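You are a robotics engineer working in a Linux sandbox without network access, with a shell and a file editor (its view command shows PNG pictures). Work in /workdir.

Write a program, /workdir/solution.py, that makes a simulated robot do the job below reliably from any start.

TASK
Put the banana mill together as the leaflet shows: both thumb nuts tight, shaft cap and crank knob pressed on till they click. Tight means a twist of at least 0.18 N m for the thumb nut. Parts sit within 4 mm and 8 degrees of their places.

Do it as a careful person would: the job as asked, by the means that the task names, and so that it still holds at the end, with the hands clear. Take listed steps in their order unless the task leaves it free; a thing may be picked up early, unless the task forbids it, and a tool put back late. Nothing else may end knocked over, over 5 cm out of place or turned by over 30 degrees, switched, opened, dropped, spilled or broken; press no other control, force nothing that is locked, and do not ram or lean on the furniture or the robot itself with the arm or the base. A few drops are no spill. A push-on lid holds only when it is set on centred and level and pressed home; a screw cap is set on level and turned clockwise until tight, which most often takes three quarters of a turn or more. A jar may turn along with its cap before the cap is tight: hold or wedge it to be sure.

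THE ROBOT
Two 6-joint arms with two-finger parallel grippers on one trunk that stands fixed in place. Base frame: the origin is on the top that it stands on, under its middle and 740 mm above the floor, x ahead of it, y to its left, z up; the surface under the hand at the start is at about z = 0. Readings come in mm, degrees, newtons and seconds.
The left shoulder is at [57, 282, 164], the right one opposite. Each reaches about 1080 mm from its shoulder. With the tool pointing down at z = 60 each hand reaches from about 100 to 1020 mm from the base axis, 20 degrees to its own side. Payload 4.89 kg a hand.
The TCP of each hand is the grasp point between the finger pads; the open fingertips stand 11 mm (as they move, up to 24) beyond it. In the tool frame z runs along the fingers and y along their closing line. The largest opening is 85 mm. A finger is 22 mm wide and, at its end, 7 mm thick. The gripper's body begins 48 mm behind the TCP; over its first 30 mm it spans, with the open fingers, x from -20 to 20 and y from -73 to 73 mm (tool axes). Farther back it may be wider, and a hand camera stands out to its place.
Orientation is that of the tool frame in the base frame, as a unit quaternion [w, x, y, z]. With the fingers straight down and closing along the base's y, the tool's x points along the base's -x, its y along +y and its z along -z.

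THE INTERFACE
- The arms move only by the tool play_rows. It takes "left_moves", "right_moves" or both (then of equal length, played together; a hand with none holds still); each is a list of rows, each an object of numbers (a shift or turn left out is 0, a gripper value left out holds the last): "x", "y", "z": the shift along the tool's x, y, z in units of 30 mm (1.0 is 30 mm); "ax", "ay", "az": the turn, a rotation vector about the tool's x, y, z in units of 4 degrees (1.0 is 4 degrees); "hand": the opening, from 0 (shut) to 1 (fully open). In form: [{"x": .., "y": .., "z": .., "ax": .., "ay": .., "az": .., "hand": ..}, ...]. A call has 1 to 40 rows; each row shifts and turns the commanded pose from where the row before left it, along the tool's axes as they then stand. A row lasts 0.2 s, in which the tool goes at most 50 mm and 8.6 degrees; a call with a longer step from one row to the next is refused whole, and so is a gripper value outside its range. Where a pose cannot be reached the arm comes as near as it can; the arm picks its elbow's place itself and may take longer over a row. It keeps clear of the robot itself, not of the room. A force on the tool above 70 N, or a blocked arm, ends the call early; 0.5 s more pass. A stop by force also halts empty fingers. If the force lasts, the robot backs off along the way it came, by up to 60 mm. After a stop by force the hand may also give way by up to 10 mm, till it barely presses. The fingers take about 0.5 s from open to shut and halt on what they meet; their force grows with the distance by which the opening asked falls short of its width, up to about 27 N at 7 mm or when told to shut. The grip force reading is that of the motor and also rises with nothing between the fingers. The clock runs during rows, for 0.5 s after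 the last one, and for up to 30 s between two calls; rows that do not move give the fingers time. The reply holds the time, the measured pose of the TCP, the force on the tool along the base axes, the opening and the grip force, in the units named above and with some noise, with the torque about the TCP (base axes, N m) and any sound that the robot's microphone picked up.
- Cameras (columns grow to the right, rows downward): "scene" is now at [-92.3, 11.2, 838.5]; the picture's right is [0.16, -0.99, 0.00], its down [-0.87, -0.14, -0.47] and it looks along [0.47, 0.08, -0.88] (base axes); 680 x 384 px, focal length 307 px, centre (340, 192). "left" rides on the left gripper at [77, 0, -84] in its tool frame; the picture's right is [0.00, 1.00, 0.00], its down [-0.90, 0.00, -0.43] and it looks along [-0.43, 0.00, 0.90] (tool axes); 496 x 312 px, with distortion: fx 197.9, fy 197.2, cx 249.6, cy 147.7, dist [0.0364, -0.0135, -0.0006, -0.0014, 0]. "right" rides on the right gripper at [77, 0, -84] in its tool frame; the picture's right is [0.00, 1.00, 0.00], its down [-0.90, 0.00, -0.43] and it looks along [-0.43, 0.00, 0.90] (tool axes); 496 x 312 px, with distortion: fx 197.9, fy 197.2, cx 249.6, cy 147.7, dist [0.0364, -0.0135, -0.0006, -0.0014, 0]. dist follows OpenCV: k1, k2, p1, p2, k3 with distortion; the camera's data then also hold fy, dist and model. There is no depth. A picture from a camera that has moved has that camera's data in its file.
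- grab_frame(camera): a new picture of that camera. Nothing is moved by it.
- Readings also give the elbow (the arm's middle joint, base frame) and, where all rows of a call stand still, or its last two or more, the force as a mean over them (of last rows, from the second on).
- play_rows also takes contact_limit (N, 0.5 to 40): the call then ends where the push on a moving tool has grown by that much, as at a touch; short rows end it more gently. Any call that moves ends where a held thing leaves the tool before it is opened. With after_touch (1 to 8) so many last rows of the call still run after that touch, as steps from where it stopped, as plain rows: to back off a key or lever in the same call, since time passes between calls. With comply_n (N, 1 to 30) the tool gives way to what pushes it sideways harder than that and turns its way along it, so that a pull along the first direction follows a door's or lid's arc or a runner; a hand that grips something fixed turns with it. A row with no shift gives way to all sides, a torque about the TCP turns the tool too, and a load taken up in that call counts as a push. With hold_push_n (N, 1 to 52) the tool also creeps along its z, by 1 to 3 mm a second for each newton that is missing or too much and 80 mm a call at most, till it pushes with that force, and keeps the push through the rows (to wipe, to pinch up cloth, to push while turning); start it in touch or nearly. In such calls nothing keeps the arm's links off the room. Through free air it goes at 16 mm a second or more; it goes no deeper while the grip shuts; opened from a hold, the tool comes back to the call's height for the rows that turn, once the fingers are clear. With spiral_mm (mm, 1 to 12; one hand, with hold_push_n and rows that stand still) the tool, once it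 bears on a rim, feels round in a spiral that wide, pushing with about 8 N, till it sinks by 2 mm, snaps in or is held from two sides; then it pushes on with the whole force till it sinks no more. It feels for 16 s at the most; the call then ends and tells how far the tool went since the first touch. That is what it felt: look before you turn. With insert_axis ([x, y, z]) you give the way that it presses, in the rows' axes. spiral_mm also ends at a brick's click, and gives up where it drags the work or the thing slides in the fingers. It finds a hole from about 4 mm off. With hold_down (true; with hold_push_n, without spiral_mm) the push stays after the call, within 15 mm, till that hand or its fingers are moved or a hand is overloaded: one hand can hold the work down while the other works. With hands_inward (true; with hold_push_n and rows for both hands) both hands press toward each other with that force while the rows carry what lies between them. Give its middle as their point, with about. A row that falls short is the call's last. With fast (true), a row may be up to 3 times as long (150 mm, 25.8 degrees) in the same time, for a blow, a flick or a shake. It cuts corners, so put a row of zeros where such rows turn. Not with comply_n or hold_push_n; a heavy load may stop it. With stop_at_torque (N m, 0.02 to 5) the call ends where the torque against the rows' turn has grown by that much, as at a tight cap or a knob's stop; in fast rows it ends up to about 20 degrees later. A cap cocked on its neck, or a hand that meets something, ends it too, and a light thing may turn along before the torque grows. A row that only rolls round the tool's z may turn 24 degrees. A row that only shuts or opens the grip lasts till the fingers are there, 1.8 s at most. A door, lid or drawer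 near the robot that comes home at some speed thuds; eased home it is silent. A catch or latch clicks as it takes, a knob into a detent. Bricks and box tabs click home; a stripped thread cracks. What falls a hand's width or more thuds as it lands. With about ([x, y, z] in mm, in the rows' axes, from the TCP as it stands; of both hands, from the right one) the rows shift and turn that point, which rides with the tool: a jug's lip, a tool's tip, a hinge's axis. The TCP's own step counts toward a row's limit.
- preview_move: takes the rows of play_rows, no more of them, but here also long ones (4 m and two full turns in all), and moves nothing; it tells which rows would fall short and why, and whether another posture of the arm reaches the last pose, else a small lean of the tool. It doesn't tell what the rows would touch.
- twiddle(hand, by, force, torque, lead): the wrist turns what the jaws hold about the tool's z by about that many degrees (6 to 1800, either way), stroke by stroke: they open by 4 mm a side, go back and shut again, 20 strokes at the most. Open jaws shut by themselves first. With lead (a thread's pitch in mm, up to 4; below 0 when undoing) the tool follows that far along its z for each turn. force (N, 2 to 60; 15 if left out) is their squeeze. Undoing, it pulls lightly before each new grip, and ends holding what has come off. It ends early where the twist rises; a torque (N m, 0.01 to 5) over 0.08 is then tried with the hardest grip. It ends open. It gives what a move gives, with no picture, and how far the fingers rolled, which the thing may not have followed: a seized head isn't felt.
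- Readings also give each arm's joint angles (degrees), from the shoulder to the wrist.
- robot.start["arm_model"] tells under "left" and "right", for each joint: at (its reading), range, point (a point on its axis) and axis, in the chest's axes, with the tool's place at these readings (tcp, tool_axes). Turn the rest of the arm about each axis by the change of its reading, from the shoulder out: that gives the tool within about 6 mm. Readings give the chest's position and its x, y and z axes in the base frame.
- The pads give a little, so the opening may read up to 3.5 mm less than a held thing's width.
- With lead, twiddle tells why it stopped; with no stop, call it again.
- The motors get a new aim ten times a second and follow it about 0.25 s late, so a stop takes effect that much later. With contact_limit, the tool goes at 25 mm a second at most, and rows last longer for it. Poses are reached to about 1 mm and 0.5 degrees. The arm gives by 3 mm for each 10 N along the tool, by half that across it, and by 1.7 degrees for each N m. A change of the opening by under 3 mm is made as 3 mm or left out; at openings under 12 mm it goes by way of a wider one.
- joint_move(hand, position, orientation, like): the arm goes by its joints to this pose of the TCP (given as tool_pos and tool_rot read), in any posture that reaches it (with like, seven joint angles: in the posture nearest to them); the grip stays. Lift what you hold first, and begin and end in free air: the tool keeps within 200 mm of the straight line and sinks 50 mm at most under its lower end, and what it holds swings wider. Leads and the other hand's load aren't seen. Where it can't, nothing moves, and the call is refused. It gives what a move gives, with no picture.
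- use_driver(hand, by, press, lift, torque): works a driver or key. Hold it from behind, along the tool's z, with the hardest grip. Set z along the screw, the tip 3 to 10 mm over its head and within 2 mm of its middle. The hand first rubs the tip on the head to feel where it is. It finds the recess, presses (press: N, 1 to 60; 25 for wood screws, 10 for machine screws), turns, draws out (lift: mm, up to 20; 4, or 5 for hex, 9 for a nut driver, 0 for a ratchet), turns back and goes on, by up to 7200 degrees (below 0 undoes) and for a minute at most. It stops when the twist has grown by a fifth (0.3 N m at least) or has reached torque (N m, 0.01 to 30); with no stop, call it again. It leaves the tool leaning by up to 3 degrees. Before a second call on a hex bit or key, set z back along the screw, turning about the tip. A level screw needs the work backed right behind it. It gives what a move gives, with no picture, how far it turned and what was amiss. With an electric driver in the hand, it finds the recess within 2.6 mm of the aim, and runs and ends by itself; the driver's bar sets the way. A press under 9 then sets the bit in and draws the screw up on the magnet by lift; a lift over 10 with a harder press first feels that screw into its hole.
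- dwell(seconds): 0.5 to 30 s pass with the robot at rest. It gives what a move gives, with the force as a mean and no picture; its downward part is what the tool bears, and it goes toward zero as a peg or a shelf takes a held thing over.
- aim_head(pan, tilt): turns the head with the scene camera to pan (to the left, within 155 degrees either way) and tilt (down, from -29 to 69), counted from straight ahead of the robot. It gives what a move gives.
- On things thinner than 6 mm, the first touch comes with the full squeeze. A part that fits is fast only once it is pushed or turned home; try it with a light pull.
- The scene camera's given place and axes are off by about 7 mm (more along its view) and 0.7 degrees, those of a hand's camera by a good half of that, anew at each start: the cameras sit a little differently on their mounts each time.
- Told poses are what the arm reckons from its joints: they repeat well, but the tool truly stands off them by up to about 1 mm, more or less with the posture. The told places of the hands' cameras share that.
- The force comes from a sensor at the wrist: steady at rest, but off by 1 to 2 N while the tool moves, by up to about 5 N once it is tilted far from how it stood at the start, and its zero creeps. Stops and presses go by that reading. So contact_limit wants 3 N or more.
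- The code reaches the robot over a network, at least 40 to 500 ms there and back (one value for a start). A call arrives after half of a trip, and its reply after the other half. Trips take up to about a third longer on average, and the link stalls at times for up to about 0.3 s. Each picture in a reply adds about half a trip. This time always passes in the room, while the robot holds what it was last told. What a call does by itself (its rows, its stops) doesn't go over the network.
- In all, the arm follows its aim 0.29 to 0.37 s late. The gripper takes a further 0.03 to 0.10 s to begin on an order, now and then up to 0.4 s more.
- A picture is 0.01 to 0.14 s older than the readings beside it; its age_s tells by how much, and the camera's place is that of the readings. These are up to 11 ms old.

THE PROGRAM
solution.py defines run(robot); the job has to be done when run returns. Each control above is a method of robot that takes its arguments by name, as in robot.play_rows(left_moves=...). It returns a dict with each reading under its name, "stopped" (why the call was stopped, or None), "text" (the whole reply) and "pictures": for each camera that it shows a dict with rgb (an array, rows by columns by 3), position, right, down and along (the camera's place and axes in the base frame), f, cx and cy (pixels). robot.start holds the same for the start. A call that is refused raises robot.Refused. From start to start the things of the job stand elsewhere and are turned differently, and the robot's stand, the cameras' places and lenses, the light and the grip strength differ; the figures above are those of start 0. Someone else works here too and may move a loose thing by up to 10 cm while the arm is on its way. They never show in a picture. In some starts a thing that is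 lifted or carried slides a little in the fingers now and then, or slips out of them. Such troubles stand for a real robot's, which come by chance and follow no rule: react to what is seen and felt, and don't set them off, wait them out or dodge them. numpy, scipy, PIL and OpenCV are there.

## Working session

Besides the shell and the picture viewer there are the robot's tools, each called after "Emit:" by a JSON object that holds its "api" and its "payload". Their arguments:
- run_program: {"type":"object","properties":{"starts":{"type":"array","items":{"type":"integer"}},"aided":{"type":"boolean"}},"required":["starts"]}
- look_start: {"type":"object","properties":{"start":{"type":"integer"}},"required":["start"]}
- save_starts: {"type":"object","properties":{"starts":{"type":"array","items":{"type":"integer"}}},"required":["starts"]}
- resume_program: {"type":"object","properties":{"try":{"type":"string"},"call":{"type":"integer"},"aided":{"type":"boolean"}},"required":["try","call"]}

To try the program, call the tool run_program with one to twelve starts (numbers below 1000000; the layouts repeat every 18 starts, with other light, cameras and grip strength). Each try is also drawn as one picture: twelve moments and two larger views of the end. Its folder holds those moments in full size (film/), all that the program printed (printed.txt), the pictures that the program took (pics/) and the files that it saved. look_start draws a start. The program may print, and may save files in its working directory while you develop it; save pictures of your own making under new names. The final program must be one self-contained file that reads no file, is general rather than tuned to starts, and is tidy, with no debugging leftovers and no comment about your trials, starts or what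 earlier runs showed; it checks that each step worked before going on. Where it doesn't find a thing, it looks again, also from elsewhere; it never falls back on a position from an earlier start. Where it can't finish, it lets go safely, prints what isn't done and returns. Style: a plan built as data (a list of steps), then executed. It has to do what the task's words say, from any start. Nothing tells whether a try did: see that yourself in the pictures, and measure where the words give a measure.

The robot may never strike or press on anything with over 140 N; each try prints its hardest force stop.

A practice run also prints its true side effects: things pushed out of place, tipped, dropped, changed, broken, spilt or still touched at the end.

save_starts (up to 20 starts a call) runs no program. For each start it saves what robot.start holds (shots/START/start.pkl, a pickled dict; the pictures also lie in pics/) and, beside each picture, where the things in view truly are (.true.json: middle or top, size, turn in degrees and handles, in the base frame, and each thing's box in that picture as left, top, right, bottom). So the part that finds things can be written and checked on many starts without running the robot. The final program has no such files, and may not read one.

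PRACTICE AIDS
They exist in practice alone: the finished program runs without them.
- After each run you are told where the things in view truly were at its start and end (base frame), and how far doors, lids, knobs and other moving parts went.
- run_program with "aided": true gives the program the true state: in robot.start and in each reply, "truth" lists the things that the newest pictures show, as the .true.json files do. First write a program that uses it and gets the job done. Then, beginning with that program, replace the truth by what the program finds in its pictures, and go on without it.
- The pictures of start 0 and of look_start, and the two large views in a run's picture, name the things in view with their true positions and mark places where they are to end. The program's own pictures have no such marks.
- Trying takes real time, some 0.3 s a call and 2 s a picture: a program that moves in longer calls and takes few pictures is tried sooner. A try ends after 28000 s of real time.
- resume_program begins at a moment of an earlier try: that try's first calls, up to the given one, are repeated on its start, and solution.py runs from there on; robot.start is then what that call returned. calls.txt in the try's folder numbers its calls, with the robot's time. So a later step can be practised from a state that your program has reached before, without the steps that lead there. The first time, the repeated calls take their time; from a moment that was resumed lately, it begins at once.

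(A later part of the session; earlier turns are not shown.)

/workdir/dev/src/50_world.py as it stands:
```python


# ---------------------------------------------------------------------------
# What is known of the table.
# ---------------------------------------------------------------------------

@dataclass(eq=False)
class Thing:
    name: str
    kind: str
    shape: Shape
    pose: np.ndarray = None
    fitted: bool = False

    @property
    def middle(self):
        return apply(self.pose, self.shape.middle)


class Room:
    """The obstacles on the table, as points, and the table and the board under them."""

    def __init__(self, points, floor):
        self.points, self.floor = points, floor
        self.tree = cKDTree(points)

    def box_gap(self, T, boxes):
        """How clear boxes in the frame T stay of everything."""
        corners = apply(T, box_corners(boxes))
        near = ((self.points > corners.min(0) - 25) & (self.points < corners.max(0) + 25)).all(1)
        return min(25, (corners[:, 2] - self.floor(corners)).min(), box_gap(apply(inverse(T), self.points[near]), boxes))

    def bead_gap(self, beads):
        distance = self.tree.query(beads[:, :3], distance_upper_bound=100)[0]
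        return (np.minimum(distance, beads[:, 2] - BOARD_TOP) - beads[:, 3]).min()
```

View /workdir/pics/m.png

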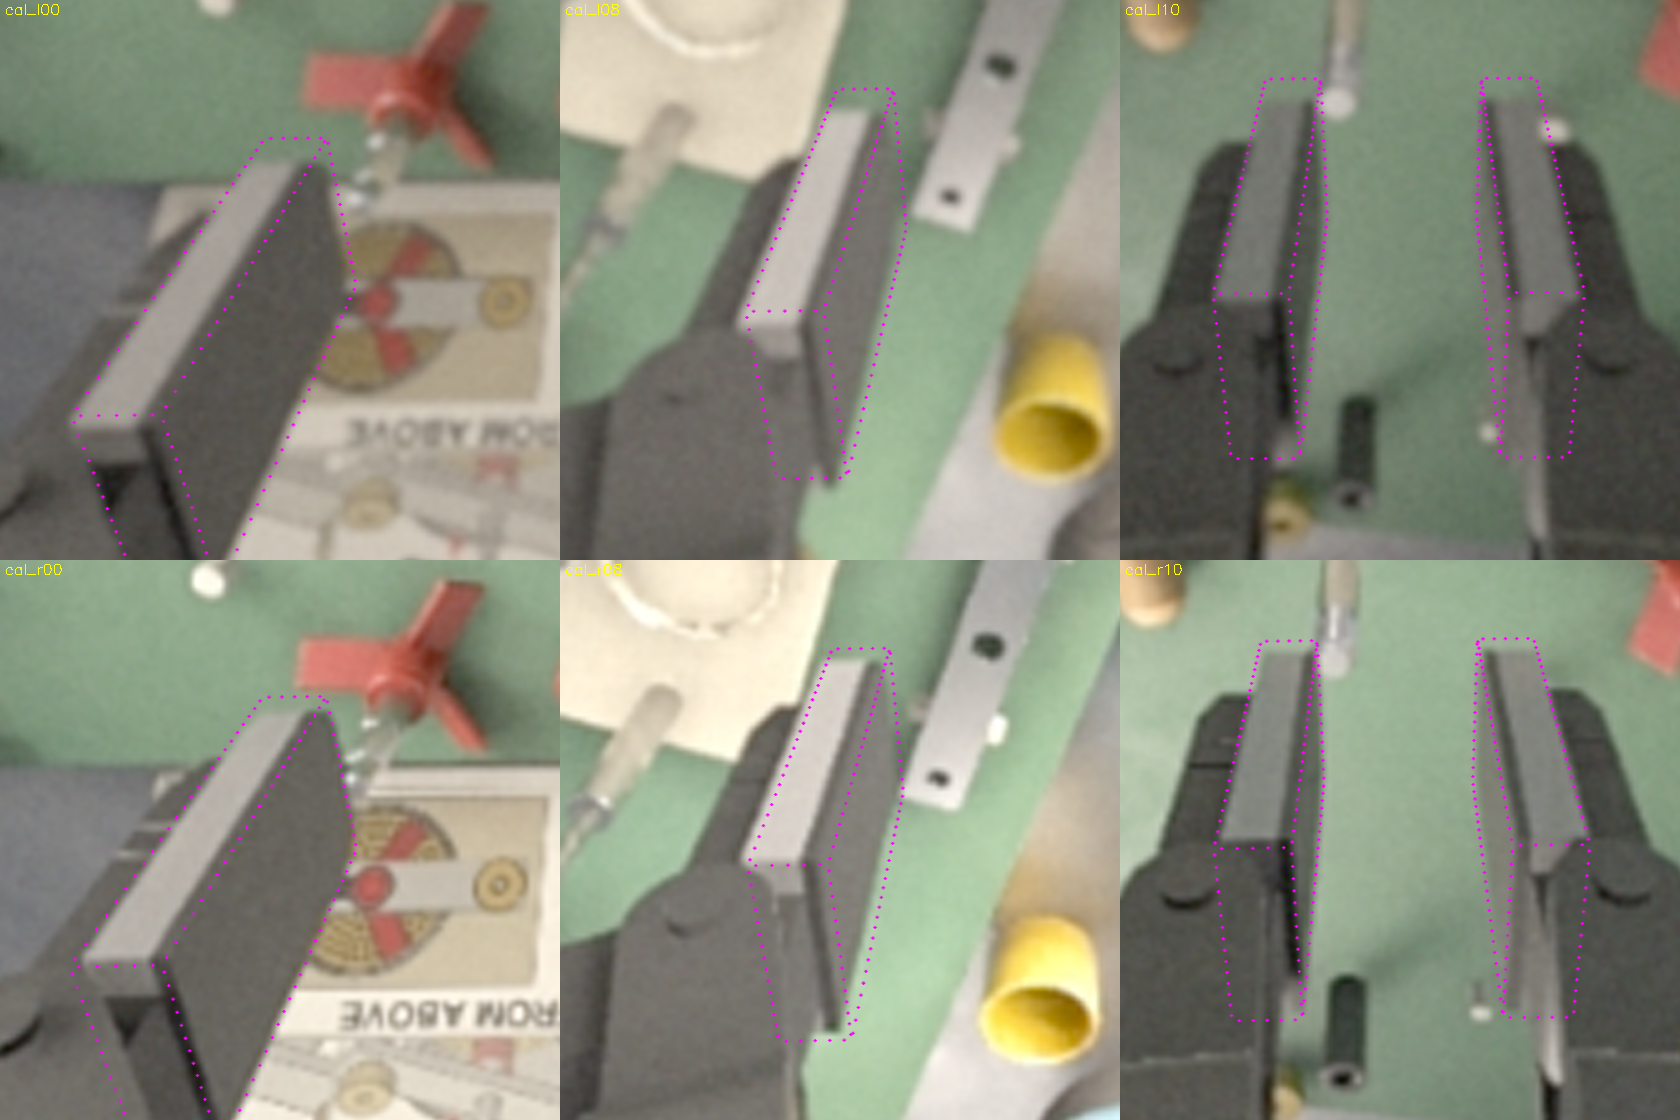

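```bash
cd /workdir; ls; ls dev dev/src runs; wc -l dev/src/*.py dev/*.py; cat dev/mk.sh
```

```text
all_truth.txt
dev
pics
runs
shots
solution.py
start0
dev:
aided.py
calib0.py
calib1.py
calib2.py
e1.py
e2.py
e3.py
e4.py
err0.pkl
err1.pkl
err2.pkl
explib.py
hand0.py
mk.sh
mont.py
parts0.py
src
t_arm.py
truth0.pkl
vis0.py
viz.py

dev/src:
10_geometry.py
20_shape.py
30_models.py
50_world.py
60_arm.py
70_motion.py

runs:
002_start8
003_start8
004_start0
005_start0
006_start0
   97 dev/src/10_geometry.py
  116 dev/src/20_shape.py
  114 dev/src/30_models.py
   35 dev/src/50_world.py
  111 dev/src/60_arm.py
  153 dev/src/70_motion.py
   52 dev/aided.py
   31 dev/calib0.py
   47 dev/calib1.py
   36 dev/calib2.py
   18 dev/e1.py
   41 dev/e2.py
   42 dev/e3.py
   17 dev/e4.py
   39 dev/explib.py
   31 dev/hand0.py
   11 dev/mont.py
   10 dev/parts0.py
   19 dev/t_arm.py
   69 dev/vis0.py
    6 dev/viz.py
 1095 total
cd /workdir/dev; cat src/10_geometry.py src/20_shape.py src/30_models.py src/50_world.py src/60_arm.py src/70_motion.py aided.py "$@" > ../solution.py
```

```bash
cd /workdir/dev/src; cat 10_geometry.py 20_shape.py 30_models.py
```

```text
import itertools
from dataclasses import dataclass, field

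import cv2
import numpy as np
from scipy import ndimage
from scipy.spatial import cKDTree
from scipy.spatial.transform import Rotation

# ---------------------------------------------------------------------------
# Geometry. Lengths are in mm, angles in degrees, poses are 4 x 4 matrices.
# ---------------------------------------------------------------------------

X, Y, Z = np.eye(3)


def unit(v):
    v = np.asarray(v, float)
    return v / np.maximum(np.linalg.norm(v, axis=-1, keepdims=True), 1e-12)


def pose(rotation=None, position=(0, 0, 0)):
    T = np.eye(4)
    if rotation is not None:
        T[:3, :3] = rotation
    T[:3, 3] = position
    return T


def shift(x=0.0, y=0.0, z=0.0):
    return pose(None, (x, y, z))


def spin(vector):
    """The pose that turns by a rotation vector."""
    return pose(cv2.Rodrigues(np.radians(np.asarray(vector, float)))[0])


def turn(axis, angle):
    return spin(unit(axis) * angle)


def spin_of(T):
    """The rotation vector of a pose."""
    return np.degrees(Rotation.from_matrix(T[:3, :3]).as_rotvec())


def inverse(T):
    return pose(T[:3, :3].T, -T[:3, :3].T @ T[:3, 3])


def apply(T, points):
    return np.asarray(points, float) @ T[:3, :3].T + T[:3, 3]


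def moved(T, offset):
    """The pose T shifted along the base axes."""
    return shift(*offset) @ T


def turned(T, vector, about):
    """The pose T turned by a rotation vector (base axes) about a point."""
    return shift(*about) @ spin(vector) @ shift(*-np.asarray(about, float)) @ T


def between(A, B, share):
    """The pose that lies this share of the way from A to B."""
    T = A @ spin(spin_of(inverse(A) @ B) * share)
    T[:3, 3] = A[:3, 3] + share * (B[:3, 3] - A[:3, 3])
    return T


def gap(A, B):
    """The distance and the angle between two poses."""
    return np.linalg.norm(A[:3, 3] - B[:3, 3]), np.linalg.norm(spin_of(inverse(A) @ B))


def angle_between(a, b):
    return np.degrees(np.arccos(np.clip(unit(a) @ unit(b), -1, 1)))


def swing(a, b):
    """The shortest rotation vector that takes direction a to direction b."""
    return unit(np.cross(a, b) + 1e-9 * np.cross(a, (0.6, 0.7, 0.4))) * angle_between(a, b)


def heading(v):
    return np.degrees(np.arctan2(v[1], v[0]))


def wrap(angle, period=360.0):
    return (angle + period / 2) % period - period / 2


def circle(radius, count, phase=0.0):
    a = np.radians(phase) + np.arange(count) * 2 * np.pi / count
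    return radius * np.stack([np.cos(a), np.sin(a)], 1)


# ---------------------------------------------------------------------------
# Shapes: solids as triangles, with points along their edges and on their faces.
# ---------------------------------------------------------------------------

class Shape:
    """A solid that is put together from turned pieces and prisms."""

    def __init__(self, spacing=1.5):
        self.spacing = spacing
        self.triangles = np.zeros((0, 3, 3))
        self.paints = np.zeros(0, 'U8')
        self.edges = np.zeros((0, 4, 3))    # point, direction and the normals of both faces
        self.sharp = np.zeros(0, bool)

    def _add_edges(self, rows, sharp, at):
        rows = np.array(rows, float).reshape(-1, 4, 3) @ at[:3, :3].T
        rows[:, 0] += at[:3, 3]
        self.edges = np.concatenate([self.edges, rows])
        self.sharp = np.concatenate([self.sharp, np.full(len(rows), sharp)])

    def _add_faces(self, triangles, paint, at):
        triangles = apply(at, np.array(triangles, float).reshape(-1, 3, 3))
        area = np.linalg.norm(np.cross(triangles[:, 1] - triangles[:, 0], triangles[:, 2] - triangles[:, 0]), axis=1)
        self.triangles = np.concatenate([self.triangles, triangles[area > 1e-6]])
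        self.paints = np.concatenate([self.paints, np.full((area > 1e-6).sum(), paint)])

    def _along(self, a, b):
        count = max(1, round(np.linalg.norm(b - a) / self.spacing))
        return [a + (b - a) * (i + 0.5) / count for i in range(count)]

    def _ring(self, r, z, normal_a, normal_b, at):
        rows = [[(r * c, r * s, z), (-s, c, 0)] + [(n[0] * c, n[0] * s, n[1]) for n in (normal_a, normal_b)]
                for c, s in circle(1, max(12, round(2 * np.pi * r / self.spacing)))]
        self._add_edges(rows, True, at)

    def lathe(self, profile, paint, at=np.eye(4)):
        """Add a turned piece; its closed profile of (radius, height) runs up the outside."""
        profile = np.array(profile, float)
        steps = np.roll(profile, -1, 0) - profile
        normals = unit(steps[:, ::-1] * (1, -1))
        coarse = circle(1, 28 if profile[:, 0].max() > 20 else 16)
        fine, before, after = circle(1, 60), circle(1, 60, -3), circle(1, 60, 3)
        for i, (a, step, n) in enumerate(zip(profile, steps, normals)):
            b = a + step
            if a[0] == 0 and b[0] == 0:
                continue
            low, high = (np.column_stack([r * coarse, np.full(len(coarse), z)]) for r, z in (a, b))
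            low2, high2 = np.roll(low, -1, 0), np.roll(high, -1, 0)
            self._add_faces(np.stack([low, low2, high2, low, high2, high], 1), paint, at)
            if a[0] > 0:
                count = len(self.sharp)
                self._ring(a[0], a[1], normals[i - 1], n, at)
                self.sharp[count:] = normals[i - 1] @ n < 0.8
            if n[0] > 0.2:
                rows = [[(*(r * f), z), (*(step[0] * f), step[1]), (*(n[0] * p), n[1]), (*(n[0] * q), n[1])]
                        for r, z in self._along(a, b) for f, p, q in zip(fine, before, after)]
                self._add_edges(rows, False, at)
        return self

    def prism(self, outline, bottom, top, paint, at=np.eye(4)):
        """Add a prism over a convex, anticlockwise outline."""
        low, high = (np.column_stack([outline, np.full(len(outline), z)]) for z in (bottom, top))
        normals = unit(np.cross(np.roll(low, -1, 0) - low, Z))
        rows, faces = [], []
        for i in range(len(low)):
            j = (i + 1) % len(low)
            rows += [[p, low[j] - low[i], normals[i], -Z] for p in self._along(low[i], low[j])]
            rows += [[p, low[j] - low[i], normals[i], Z] for p in self._along(high[i], high[j])]
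            rows += [[p, Z, normals[i], normals[j]] for p in self._along(low[j], high[j])]
            faces += [[low[i], low[j], high[j]], [low[i], high[j], high[i]],
                      [low[0], low[j], low[i]], [high[0], high[i], high[j]]]
        self._add_edges(rows, True, at)
        self._add_faces(faces, paint, at)
        return self

    def box(self, xs, ys, zs, paint, at=np.eye(4)):
        return self.prism([(xs[0], ys[0]), (xs[1], ys[0]), (xs[1], ys[1]), (xs[0], ys[1])], *zs, paint, at)

    def hole(self, radius, bottom, top, at):
        """Mark both mouths of a hole through a plate."""
        self._ring(radius, top, (0, 1), (0, 1), at)
        self._ring(radius, bottom, (0, -1), (0, -1), at)
        return self

    def finish(self):
        """Scatter points evenly over the faces."""
        a, b, c = self.triangles.transpose(1, 0, 2)
        cross = np.cross(b - a, c - a)
        area = np.linalg.norm(cross, axis=1) / 2
        count = int(np.clip(area.sum() / 5, 500, 1600))
        face = np.searchsorted(np.cumsum(area), (np.arange(count) + 0.5) * area.sum() / count)
        u, v = (np.arange(count)[:, None] * (0.7548777, 0.5698403) % 1).T
        u, v = np.where(u + v > 1, 1 - u, u)[:, None], np.where(u + v > 1, 1 - v, v)[:, None]
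        self.skin = a[face] + u * (b - a)[face] + v * (c - a)[face]
        self.skin_normals, self.skin_paints = unit(cross[face]), self.paints[face]
        self.corners = np.unique(self.triangles.reshape(-1, 3).round(2), axis=0)
        self.middle = (self.corners.min(0) + self.corners.max(0)) / 2
        self.radius = np.linalg.norm(self.corners - self.middle, axis=1).max()
        self.cloud = np.concatenate([self.corners[::2], self.skin[::2]])
        return self


def hidden(eye, points, triangles):
    """Which points lie behind one of the triangles, seen from the eye."""
    a, b, c = (triangles - eye).transpose(1, 0, 2)
    normal = np.cross(b - a, c - a)
    depth = np.einsum('ij,ij->i', normal, a)
    front = depth < 0
    a, b, c, normal, depth = (m[front].astype(np.float32) for m in (a, b, c, normal, depth))
    rays = (points - eye).astype(np.float32)
    hit = rays @ normal.T < depth
    for p, q in ((a, b), (b, c), (c, a)):
        hit &= rays @ np.cross(p, q).T <= 0
    return hit.any(1)


# ---------------------------------------------------------------------------
# The things of the job. A part's origin is under its axis, and its z points up
# as it sits in the mill. The mill's x runs from the left post to the right one.
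# ---------------------------------------------------------------------------

BOARD_TOP = 16.0
POST_X = 68.0
PLATE_TOP = 15.0
CRANK_ARM = 39.0


def base_shape():
    s = Shape(2.5).box((-90, 90), (-50, 50), (3, PLATE_TOP), 'cream')
    s.lathe([(30, 15), (33, 15), (33, 19), (30, 19)], 'cream')
    for x in (-POST_X, POST_X):
        s.lathe([(0, 15), (8, 15), (8, 85), (4, 85), (4, 153), (3, 154), (0, 154)], 'steel', shift(x))
    return s.finish()


def board_shape():
    s = Shape(8).box((-400, 400), (-165, 165), (0, BOARD_TOP), 'green')
    return s.finish()


def cup_shape():
    return Shape(2).lathe([(0, 0), (26, 0), (28, 40), (25.5, 40), (24, 3), (0, 3)], 'yellow').finish()


def hopper_shape():
    s = Shape(2).lathe([(15, 0), (17, 0), (34, 22), (45.5, 26), (45.5, 64), (42.5, 64), (42.5, 30), (33, 30),
                        (33, 25)], 'steel')
    for side in (0, 180):
        s.box((45, 81), (-12, 12), (36, 39), 'steel', turn(Z, side))
        s.hole(5, 36, 39, turn(Z, side) @ shift(POST_X))
    return s.finish()


def sieve_shape():
    return Shape(2).lathe([(0, 0), (41.5, 0), (41.5, 3), (6, 3), (6, 22), (4, 24), (0, 24)], 'brass').finish()


def paddle_shape():
    s = Shape().lathe([(7, 0), (10, 0), (10, 30), (0, 30), (0, 22), (7, 22)], 'red')
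    for side in (0, 120, 240):
        s.box((9.5, 39), (-1.2, 1.2), (-10, 10), 'red', turn(Z, side) @ shift(z=8) @ turn(X, 45))
    s.lathe([(0, 30), (6, 30), (6, 54), (0, 54)], 'steel')
    s.prism(circle(5.5, 6), 54, 64, 'steel')
    return s.lathe([(0, 64), (4, 64), (4, 73), (3, 74), (0, 74)], 'steel').finish()


def sleeve_shape():
    return Shape().lathe([(5, 0), (9, 0), (9, 43), (5, 43)], 'black').finish()


def bridge_shape():
    s = Shape(2).box((-82, 82), (-13, 13), (0, 8), 'steel')
    return s.hole(7, 0, 8, shift()).hole(5, 0, 8, shift(POST_X)).hole(5, 0, 8, shift(-POST_X)).finish()


def nut_shape():
    return Shape().lathe([(4.3, 0), (9, 0), (9, 5), (13.3, 5), (13.3, 15), (4.3, 15)], 'brass').finish()


def crank_shape():
    s = Shape().lathe([(6, 0), (12.5, 0), (12.5, 11), (6, 11)], 'black')
    s.box((10, 45.5), (-7, 7), (0, 9), 'black')
    return s.lathe([(0, 9), (4, 9), (4, 23), (3, 24), (0, 24)], 'steel', shift(CRANK_ARM)).finish()


def cap_shape():
    return Shape(1).lathe([(4, 0), (9.5, 0), (9.5, 12), (6, 16), (0, 16), (0, 10), (4, 10)], 'red').finish()


def knob_shape():
    return Shape(1).lathe([(4, 0), (10, 0), (10, 14), (11.5, 24), (7, 32), (0, 32), (0, 14), (4, 14)], 'wood').finish()


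# ---------------------------------------------------------------------------
# The hand, in the tool frame.
# ---------------------------------------------------------------------------

FULL_WIDTH = 85.0
DOWN = turn(Y, 180)


def fingertip(width):
    """How far the fingertips stand beyond the TCP at this opening."""
    return np.sqrt(57.5 ** 2 - (width / 2 - 5.7) ** 2) - 33.2


def hand_boxes(width):
    """Boxes (rows of low and high corner) that enclose the fingers, the body and the camera."""
    tip, half = fingertip(width), width / 2
    finger = [((-11, half, tip - 37.5), (11, half + 7, tip)),
              ((-8, half + 6, tip - 42), (8, half + 12.5, tip - 6)),
              ((-15, max(half - 6, 0), tip - 62), (15, half + 32, tip - 42)),
              ((-20, half * 0.3, -92), (20, 62 + half * 0.27, tip - 58))]
    mirrored = [((lo[0], -hi[1], lo[2]), (hi[0], -lo[1], hi[2])) for lo, hi in finger]
    body = [((-20, -42, -100), (20, 42, -48)), ((-37, -37, -150), (37, 37, -96)),
            ((-56, -16, -122), (-30, 16, -80)), ((60, -15, -118), (100, 15, -78)), ((30, -8, -120), (70, 8, -98))]
    return np.array(finger + mirrored + body, float)


def boxes_shape(boxes, spacing=50):
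    s = Shape(spacing)
    for low, high in boxes:
        s.box(*zip(low, high), 'black')
    return s


def pads_shape(width):
    return boxes_shape(hand_boxes(width)[[0, 4]], 1.5).finish()
```

```bash
cd /workdir/dev/src; cat 50_world.py 60_arm.py 70_motion.py
```

```text
# ---------------------------------------------------------------------------
# What is known of the table.
# ---------------------------------------------------------------------------

@dataclass(eq=False)
class Thing:
    name: str
    kind: str
    shape: Shape
    pose: np.ndarray = None
    fitted: bool = False

    @property
    def middle(self):
        return apply(self.pose, self.shape.middle)


class Room:
    """The obstacles on the table, as points, and the table and the board under them."""

    def __init__(self, points, floor):
        self.points, self.floor = points, floor
        self.tree = cKDTree(points)

    def box_gap(self, T, boxes):
        """How clear boxes in the frame T stay of everything."""
        corners = apply(T, box_corners(boxes))
        near = ((self.points > corners.min(0) - 25) & (self.points < corners.max(0) + 25)).all(1)
        return min(25, (corners[:, 2] - self.floor(corners)).min(), box_gap(apply(inverse(T), self.points[near]), boxes))

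    def bead_gap(self, beads):
        distance = self.tree.query(beads[:, :3], distance_upper_bound=100)[0]
        return (np.minimum(distance, beads[:, 2] - BOARD_TOP) - beads[:, 3]).min()


# ---------------------------------------------------------------------------
# An arm's kinematics and the room that it takes.
# ---------------------------------------------------------------------------

def bead_chain(a, b, radius):
    """Spheres (x, y, z, radius) that fill a rod from a to b."""
    share = np.linspace(0, 1, 2 + int(np.linalg.norm(b - a) / radius))[:, None]
    return np.column_stack([a + share * (b - a), np.full(len(share), radius)])


def bead_gap(first, second):
    distance = np.linalg.norm(first[:, None, :3] - second[None, :, :3], axis=2)
    return (distance - first[:, None, 3] - second[None, :, 3]).min()


def box_gap(points, boxes):
    """The least distance from the points to the boxes; below 0 where a point is inside one."""
    if not len(points):
        return np.inf
    out = np.maximum(boxes[:, 0] - points[:, None], points[:, None] - boxes[:, 1])
    return (np.linalg.norm(np.maximum(out, 0), axis=2) + np.minimum(out.max(2), 0)).min()


def box_corners(boxes):
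    return boxes[:, list(itertools.product((0, 1), repeat=3)), (0, 1, 2)].reshape(-1, 3)


HAND_BEADS = np.array([(0, 0, -130, 42), (0, 0, -85, 44), (80, 0, -98, 28), (0, 48, -65, 32), (0, -48, -65, 32),
                       (0, 30, -10, 28), (0, -30, -10, 28)], float)
HEAD_POLE = np.concatenate([bead_chain(np.array([0, 0, 0.0]), np.array([0, 0, 760.0]), 35),
                            [(0, 0, 0, 65), (-50, 0, 830, 90)]])


class Arm:
    """A six-joint arm with its elbow up and its wrist ahead of its forearm."""

    def __init__(self, name, start):
        model = start['arm_model'][name]
        points = np.array(model['point']) + start['chest position']
        pitch, roll = unit(model['axis'][1]), unit(model['axis'][5])
        self.side = 1 if name == 'left' else -1
        self.foot = points[0]
        self.upper, self.fore = (np.linalg.norm(np.cross(points[j] - points[i], pitch)) for i, j in ((1, 3), (3, 4)))
        self.offset = abs((points[5] - points[0]) @ pitch)
        self.wrist = abs((points[6] - points[5]) @ roll)
        self.tool = np.linalg.norm(np.cross(np.array(model['tcp']) + start['chest position'] - points[5], roll))
        self.limits = np.delete(np.array(model['range']), 2, 0) + (4, -4)
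        self.limits[4, 0] = 22
        self.limits[4, 1] = 158

    def _plane(self, pan):
        c, s = np.cos(pan), np.sin(pan)
        return np.array([c, -self.side * s, 0]), np.array([-s, -self.side * c, 0])

    def _chain(self, joints):
        pan, lift, elbow, pitch, yaw, roll = np.radians(joints)
        out, inward = self._plane(pan)
        bend = self.foot + self.upper * (np.cos(lift) * Z + np.sin(lift) * out)
        end = bend + self.fore * (np.cos(lift + elbow) * Z + np.sin(lift + elbow) * out)
        lean = lift + elbow - pitch
        link = np.cos(lean) * out - np.sin(lean) * Z
        z = -np.sin(yaw) * (np.cos(lean) * Z + np.sin(lean) * out) + np.cos(yaw) * inward
        x = -np.cos(roll) * link + self.side * np.sin(roll) * np.cross(z, link)
        centre = end + self.offset * inward + self.wrist * link
        return pose(np.column_stack([x, np.cross(z, x), z]), centre + self.tool * z), inward, bend, end, centre, link

    def forward(self, joints):
        return self._chain(joints)[0]

    def solve(self, T):
        """The joint angles for a tool pose, or None."""
        z = T[:3, 2]
        centre = T[:3, 3] - self.tool * z - self.foot
        reach = np.hypot(*centre[:2])
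        if reach < self.offset + 40:
            return None
        pan = np.arctan2(-self.side * centre[1], centre[0]) - np.arcsin(self.offset / reach)
        out, inward = self._plane(pan)
        lean = np.arctan2(-z @ out, -z[2])
        link = np.cos(lean) * out - np.sin(lean) * Z
        end = centre - self.wrist * link
        span = np.hypot(end @ out, end[2])
        cosine = (span ** 2 - self.upper ** 2 - self.fore ** 2) / (2 * self.upper * self.fore)
        if abs(cosine) > 0.97:
            return None
        elbow = np.arccos(cosine)
        lift = np.arctan2(end @ out, end[2]) - np.arctan2(self.fore * np.sin(elbow), self.upper + self.fore * cosine)
        roll = np.arctan2(self.side * T[:3, 0] @ np.cross(z, link), -T[:3, 0] @ link)
        joints = np.degrees([pan, lift, elbow, lift + elbow - lean, np.arccos(z @ inward), roll])
        return joints if ((joints > self.limits[:, 0]) & (joints < self.limits[:, 1])).all() else None

    def beads(self, joints):
        """Spheres round the shoulder and upper arm, the forearm, the wrist and the hand."""
        T, inward, bend, end, centre, link = self._chain(joints)
        shoulder = [bead_chain(self.foot * (1, 1, 0), self.foot + 15 * Z, 68),
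                    bead_chain(self.foot + 60 * inward, self.foot + 155 * inward, 66),
                    bead_chain(self.foot + 138 * inward, bend + 138 * inward, 52)]
        fore = [bead_chain(bend + 155 * inward, bend, 64), bead_chain(bend + 7 * inward, end + 7 * inward, 42)]
        wrist = [bead_chain(end - 15 * inward, end + self.offset * inward, 45),
                 bead_chain(centre - (self.wrist + 20) * link, centre, 45),
                 bead_chain(centre - 20 * T[:3, 2], centre + 80 * T[:3, 2], 43)]
        hand = np.column_stack([apply(T, HAND_BEADS[:, :3]), HAND_BEADS[:, 3]])
        return np.concatenate(shoulder), np.concatenate(fore), np.concatenate(wrist), hand

    def self_gap(self, joints, others):
        """How clear the arm stays of itself and of the given spheres."""
        shoulder, fore, wrist, hand = self.beads(joints)
        return min(bead_gap(np.concatenate([wrist, hand]), shoulder), bead_gap(hand, fore),
                   bead_gap(np.concatenate([shoulder[3:], fore, wrist, hand]), others))


# ---------------------------------------------------------------------------
# Moving the hands.
# ---------------------------------------------------------------------------

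class Trouble(Exception):
    """A step did not go as it should."""


class Hand:
    """One hand: its arm, its camera and what it holds."""

    ROW_SHIFT, ROW_TURN = 42.0, 8.0
    TRAVEL_GAP, SELF_GAP = 18.0, 36.0

    def __init__(self, cell, name):
        self.cell, self.name = cell, name
        self.arm = Arm(name, cell.robot.start)
        self.aim = self.pose
        self.lens = Lens(inverse(self.pose) @ told_pose(cell.robot.start['pictures'][name]))
        self.load, self.grip = None, None    # the held thing and its pose in the tool frame

    def reading(self, key):
        return self.cell.readings[f'{self.name}_{key}']

    @property
    def pose(self):
        return pose(Rotation.from_quat(np.roll(self.reading('tool_rot'), -1)).as_matrix(), self.reading('tool_pos'))

    @property
    def width(self):
        return float(np.clip(self.reading('width'), 0, FULL_WIDTH))

    @property
    def joints(self):
        return np.delete(np.array(self.reading('joint angles'), float), 2)

    @property
    def other(self):
        return self.cell.hands['right' if self.name == 'left' else 'left']

    def look(self):
        picture = self.cell.robot.grab_frame(camera=self.name)['pictures'][self.name]
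        return View(picture, self.lens, self.width, np.concatenate(self.other.arm.beads(self.other.joints)))

    # Playing rows.

    def rows(self, poses):
        rows, last = [], self.aim
        for T in poses:
            step = inverse(last) @ T
            rows.append(dict(zip(('x', 'y', 'z', 'ax', 'ay', 'az'), map(float, [*step[:3, 3] / 30, *spin_of(step) / 4]))))
            last = T
        return rows

    def play(self, poses, width=None, **options):
        """Go through the poses, one a row. Returns why the robot stopped, or None."""
        for first in range(0, len(poses), 40):
            rows = self.rows(poses[first:first + 40])
            if width is not None:
                rows[0]['hand'] = float(np.clip(width / FULL_WIDTH, 0, 1))
            reply = self.cell.call('play_rows', **{f'{self.name}_moves': rows}, **options)
            self.aim = poses[first + len(rows) - 1]
            if reply['stopped'] or 'hold_push_n' in options:
                self.aim = self.pose
            if reply['stopped']:
                return reply['stopped']
        return None

    def straight(self, goal, step=ROW_SHIFT, start=None):
        start = self.aim if start is None else start
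        distance, angle = gap(start, goal)
        count = int(max(1, np.ceil(distance / step), np.ceil(angle / self.ROW_TURN)))
        return [between(start, goal, (i + 1) / count) for i in range(count)]

    def line(self, goal, step=ROW_SHIFT, width=None, **options):
        return self.play(self.straight(goal, step) + [goal], width, **options)

    def settle(self, goal, within=0.5):
        """Nudge the tool till it reads the goal pose."""
        for _ in range(4):
            distance, angle = gap(self.pose, goal)
            if distance < within and angle < 0.35:
                return
            self.aim = self.pose
            self.line(goal)

    def set_width(self, width):
        self.play([self.aim] * 3, width)

    # Finding a free way.

    def boxes(self, width=None):
        """The hand's boxes, and one round what it holds."""
        boxes = hand_boxes(self.width if width is None else width)
        if self.load is None:
            return boxes
        corners = apply(self.grip, self.load.shape.corners)
        return np.concatenate([boxes, [(corners.min(0), corners.max(0))]])

    def obstacles(self):
        return np.concatenate([HEAD_POLE, *self.other.arm.beads(self.other.joints)])

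    def arm_is_clear(self, joints, room, others):
        return (joints is not None and self.arm.self_gap(joints, others) > self.SELF_GAP
                and room.bead_gap(np.concatenate(self.arm.beads(joints)[1:3])) > 12)

    def _sweep(self, start, end):
        """Poses for the rows of a move by the joints."""
        fine = [self.arm.forward(start + share * (end - start)) for share in np.linspace(0, 1, 9)]
        steps = np.array([gap(a, b) for a, b in zip(fine, fine[1:])]) / (self.ROW_SHIFT, self.ROW_TURN)
        count = int(np.ceil(8 * steps.max() + 1e-6))
        return [self.arm.forward(start + (i + 1) / count * (end - start)) for i in range(count)]

    def _routes(self, start, goal):
        """Ways from start to goal: the direct one first, then ever higher ones."""
        yield [start, goal]
        for height, back in itertools.product((230, 300, 380, 460), (0, 50, 120)):
            ends = [T @ shift(z=-back) for T in (start, goal)]
            tops = [moved(T, Z * max(0, height - T[2, 3])) for T in ends]
            yield [start, ends[0], *tops, ends[1], goal]

    def route(self, goal, room, width=None):
        """The poses of a free way to the goal, or None."""
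        others, boxes = self.obstacles(), self.boxes(None if width is None else max(width, self.width))
        needed = min(self.TRAVEL_GAP, *(room.box_gap(T, boxes) - 1 for T in (self.aim, goal)))
        for corners in self._routes(self.aim, goal):
            middle = len(corners) // 2 - 1
            joints = [self.arm.solve(T) for T in corners[middle:middle + 2]]
            if joints[0] is None or joints[1] is None:
                continue
            poses = []
            for i, (a, b) in enumerate(zip(corners, corners[1:])):
                if i == middle:
                    poses += self._sweep(*joints)
                elif gap(a, b)[0] > 0.5:
                    poses += self.straight(b, start=a)
            halves = [between(a, b, 0.5) for a, b in zip([self.aim] + poses, poses)]
            if (all(room.box_gap(T, boxes) > needed for T in poses + halves)
                    and all(self.arm_is_clear(self.arm.solve(T), room, others) for T in poses)):
                return poses
        return None

    def travel(self, goal, width=None):
        poses = self.route(goal, self.cell.world.room(self.load), width)
        if poses is None:
            raise Trouble(f'the {self.name} hand has no free way')
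        stopped = self.play(poses + [goal], width)
        distance, angle = gap(self.pose, goal)
        if stopped or distance > 6 or angle > 3:
            self.aim = self.pose
            raise Trouble(f'the {self.name} hand did not arrive ({stopped or "out of reach"})')
```

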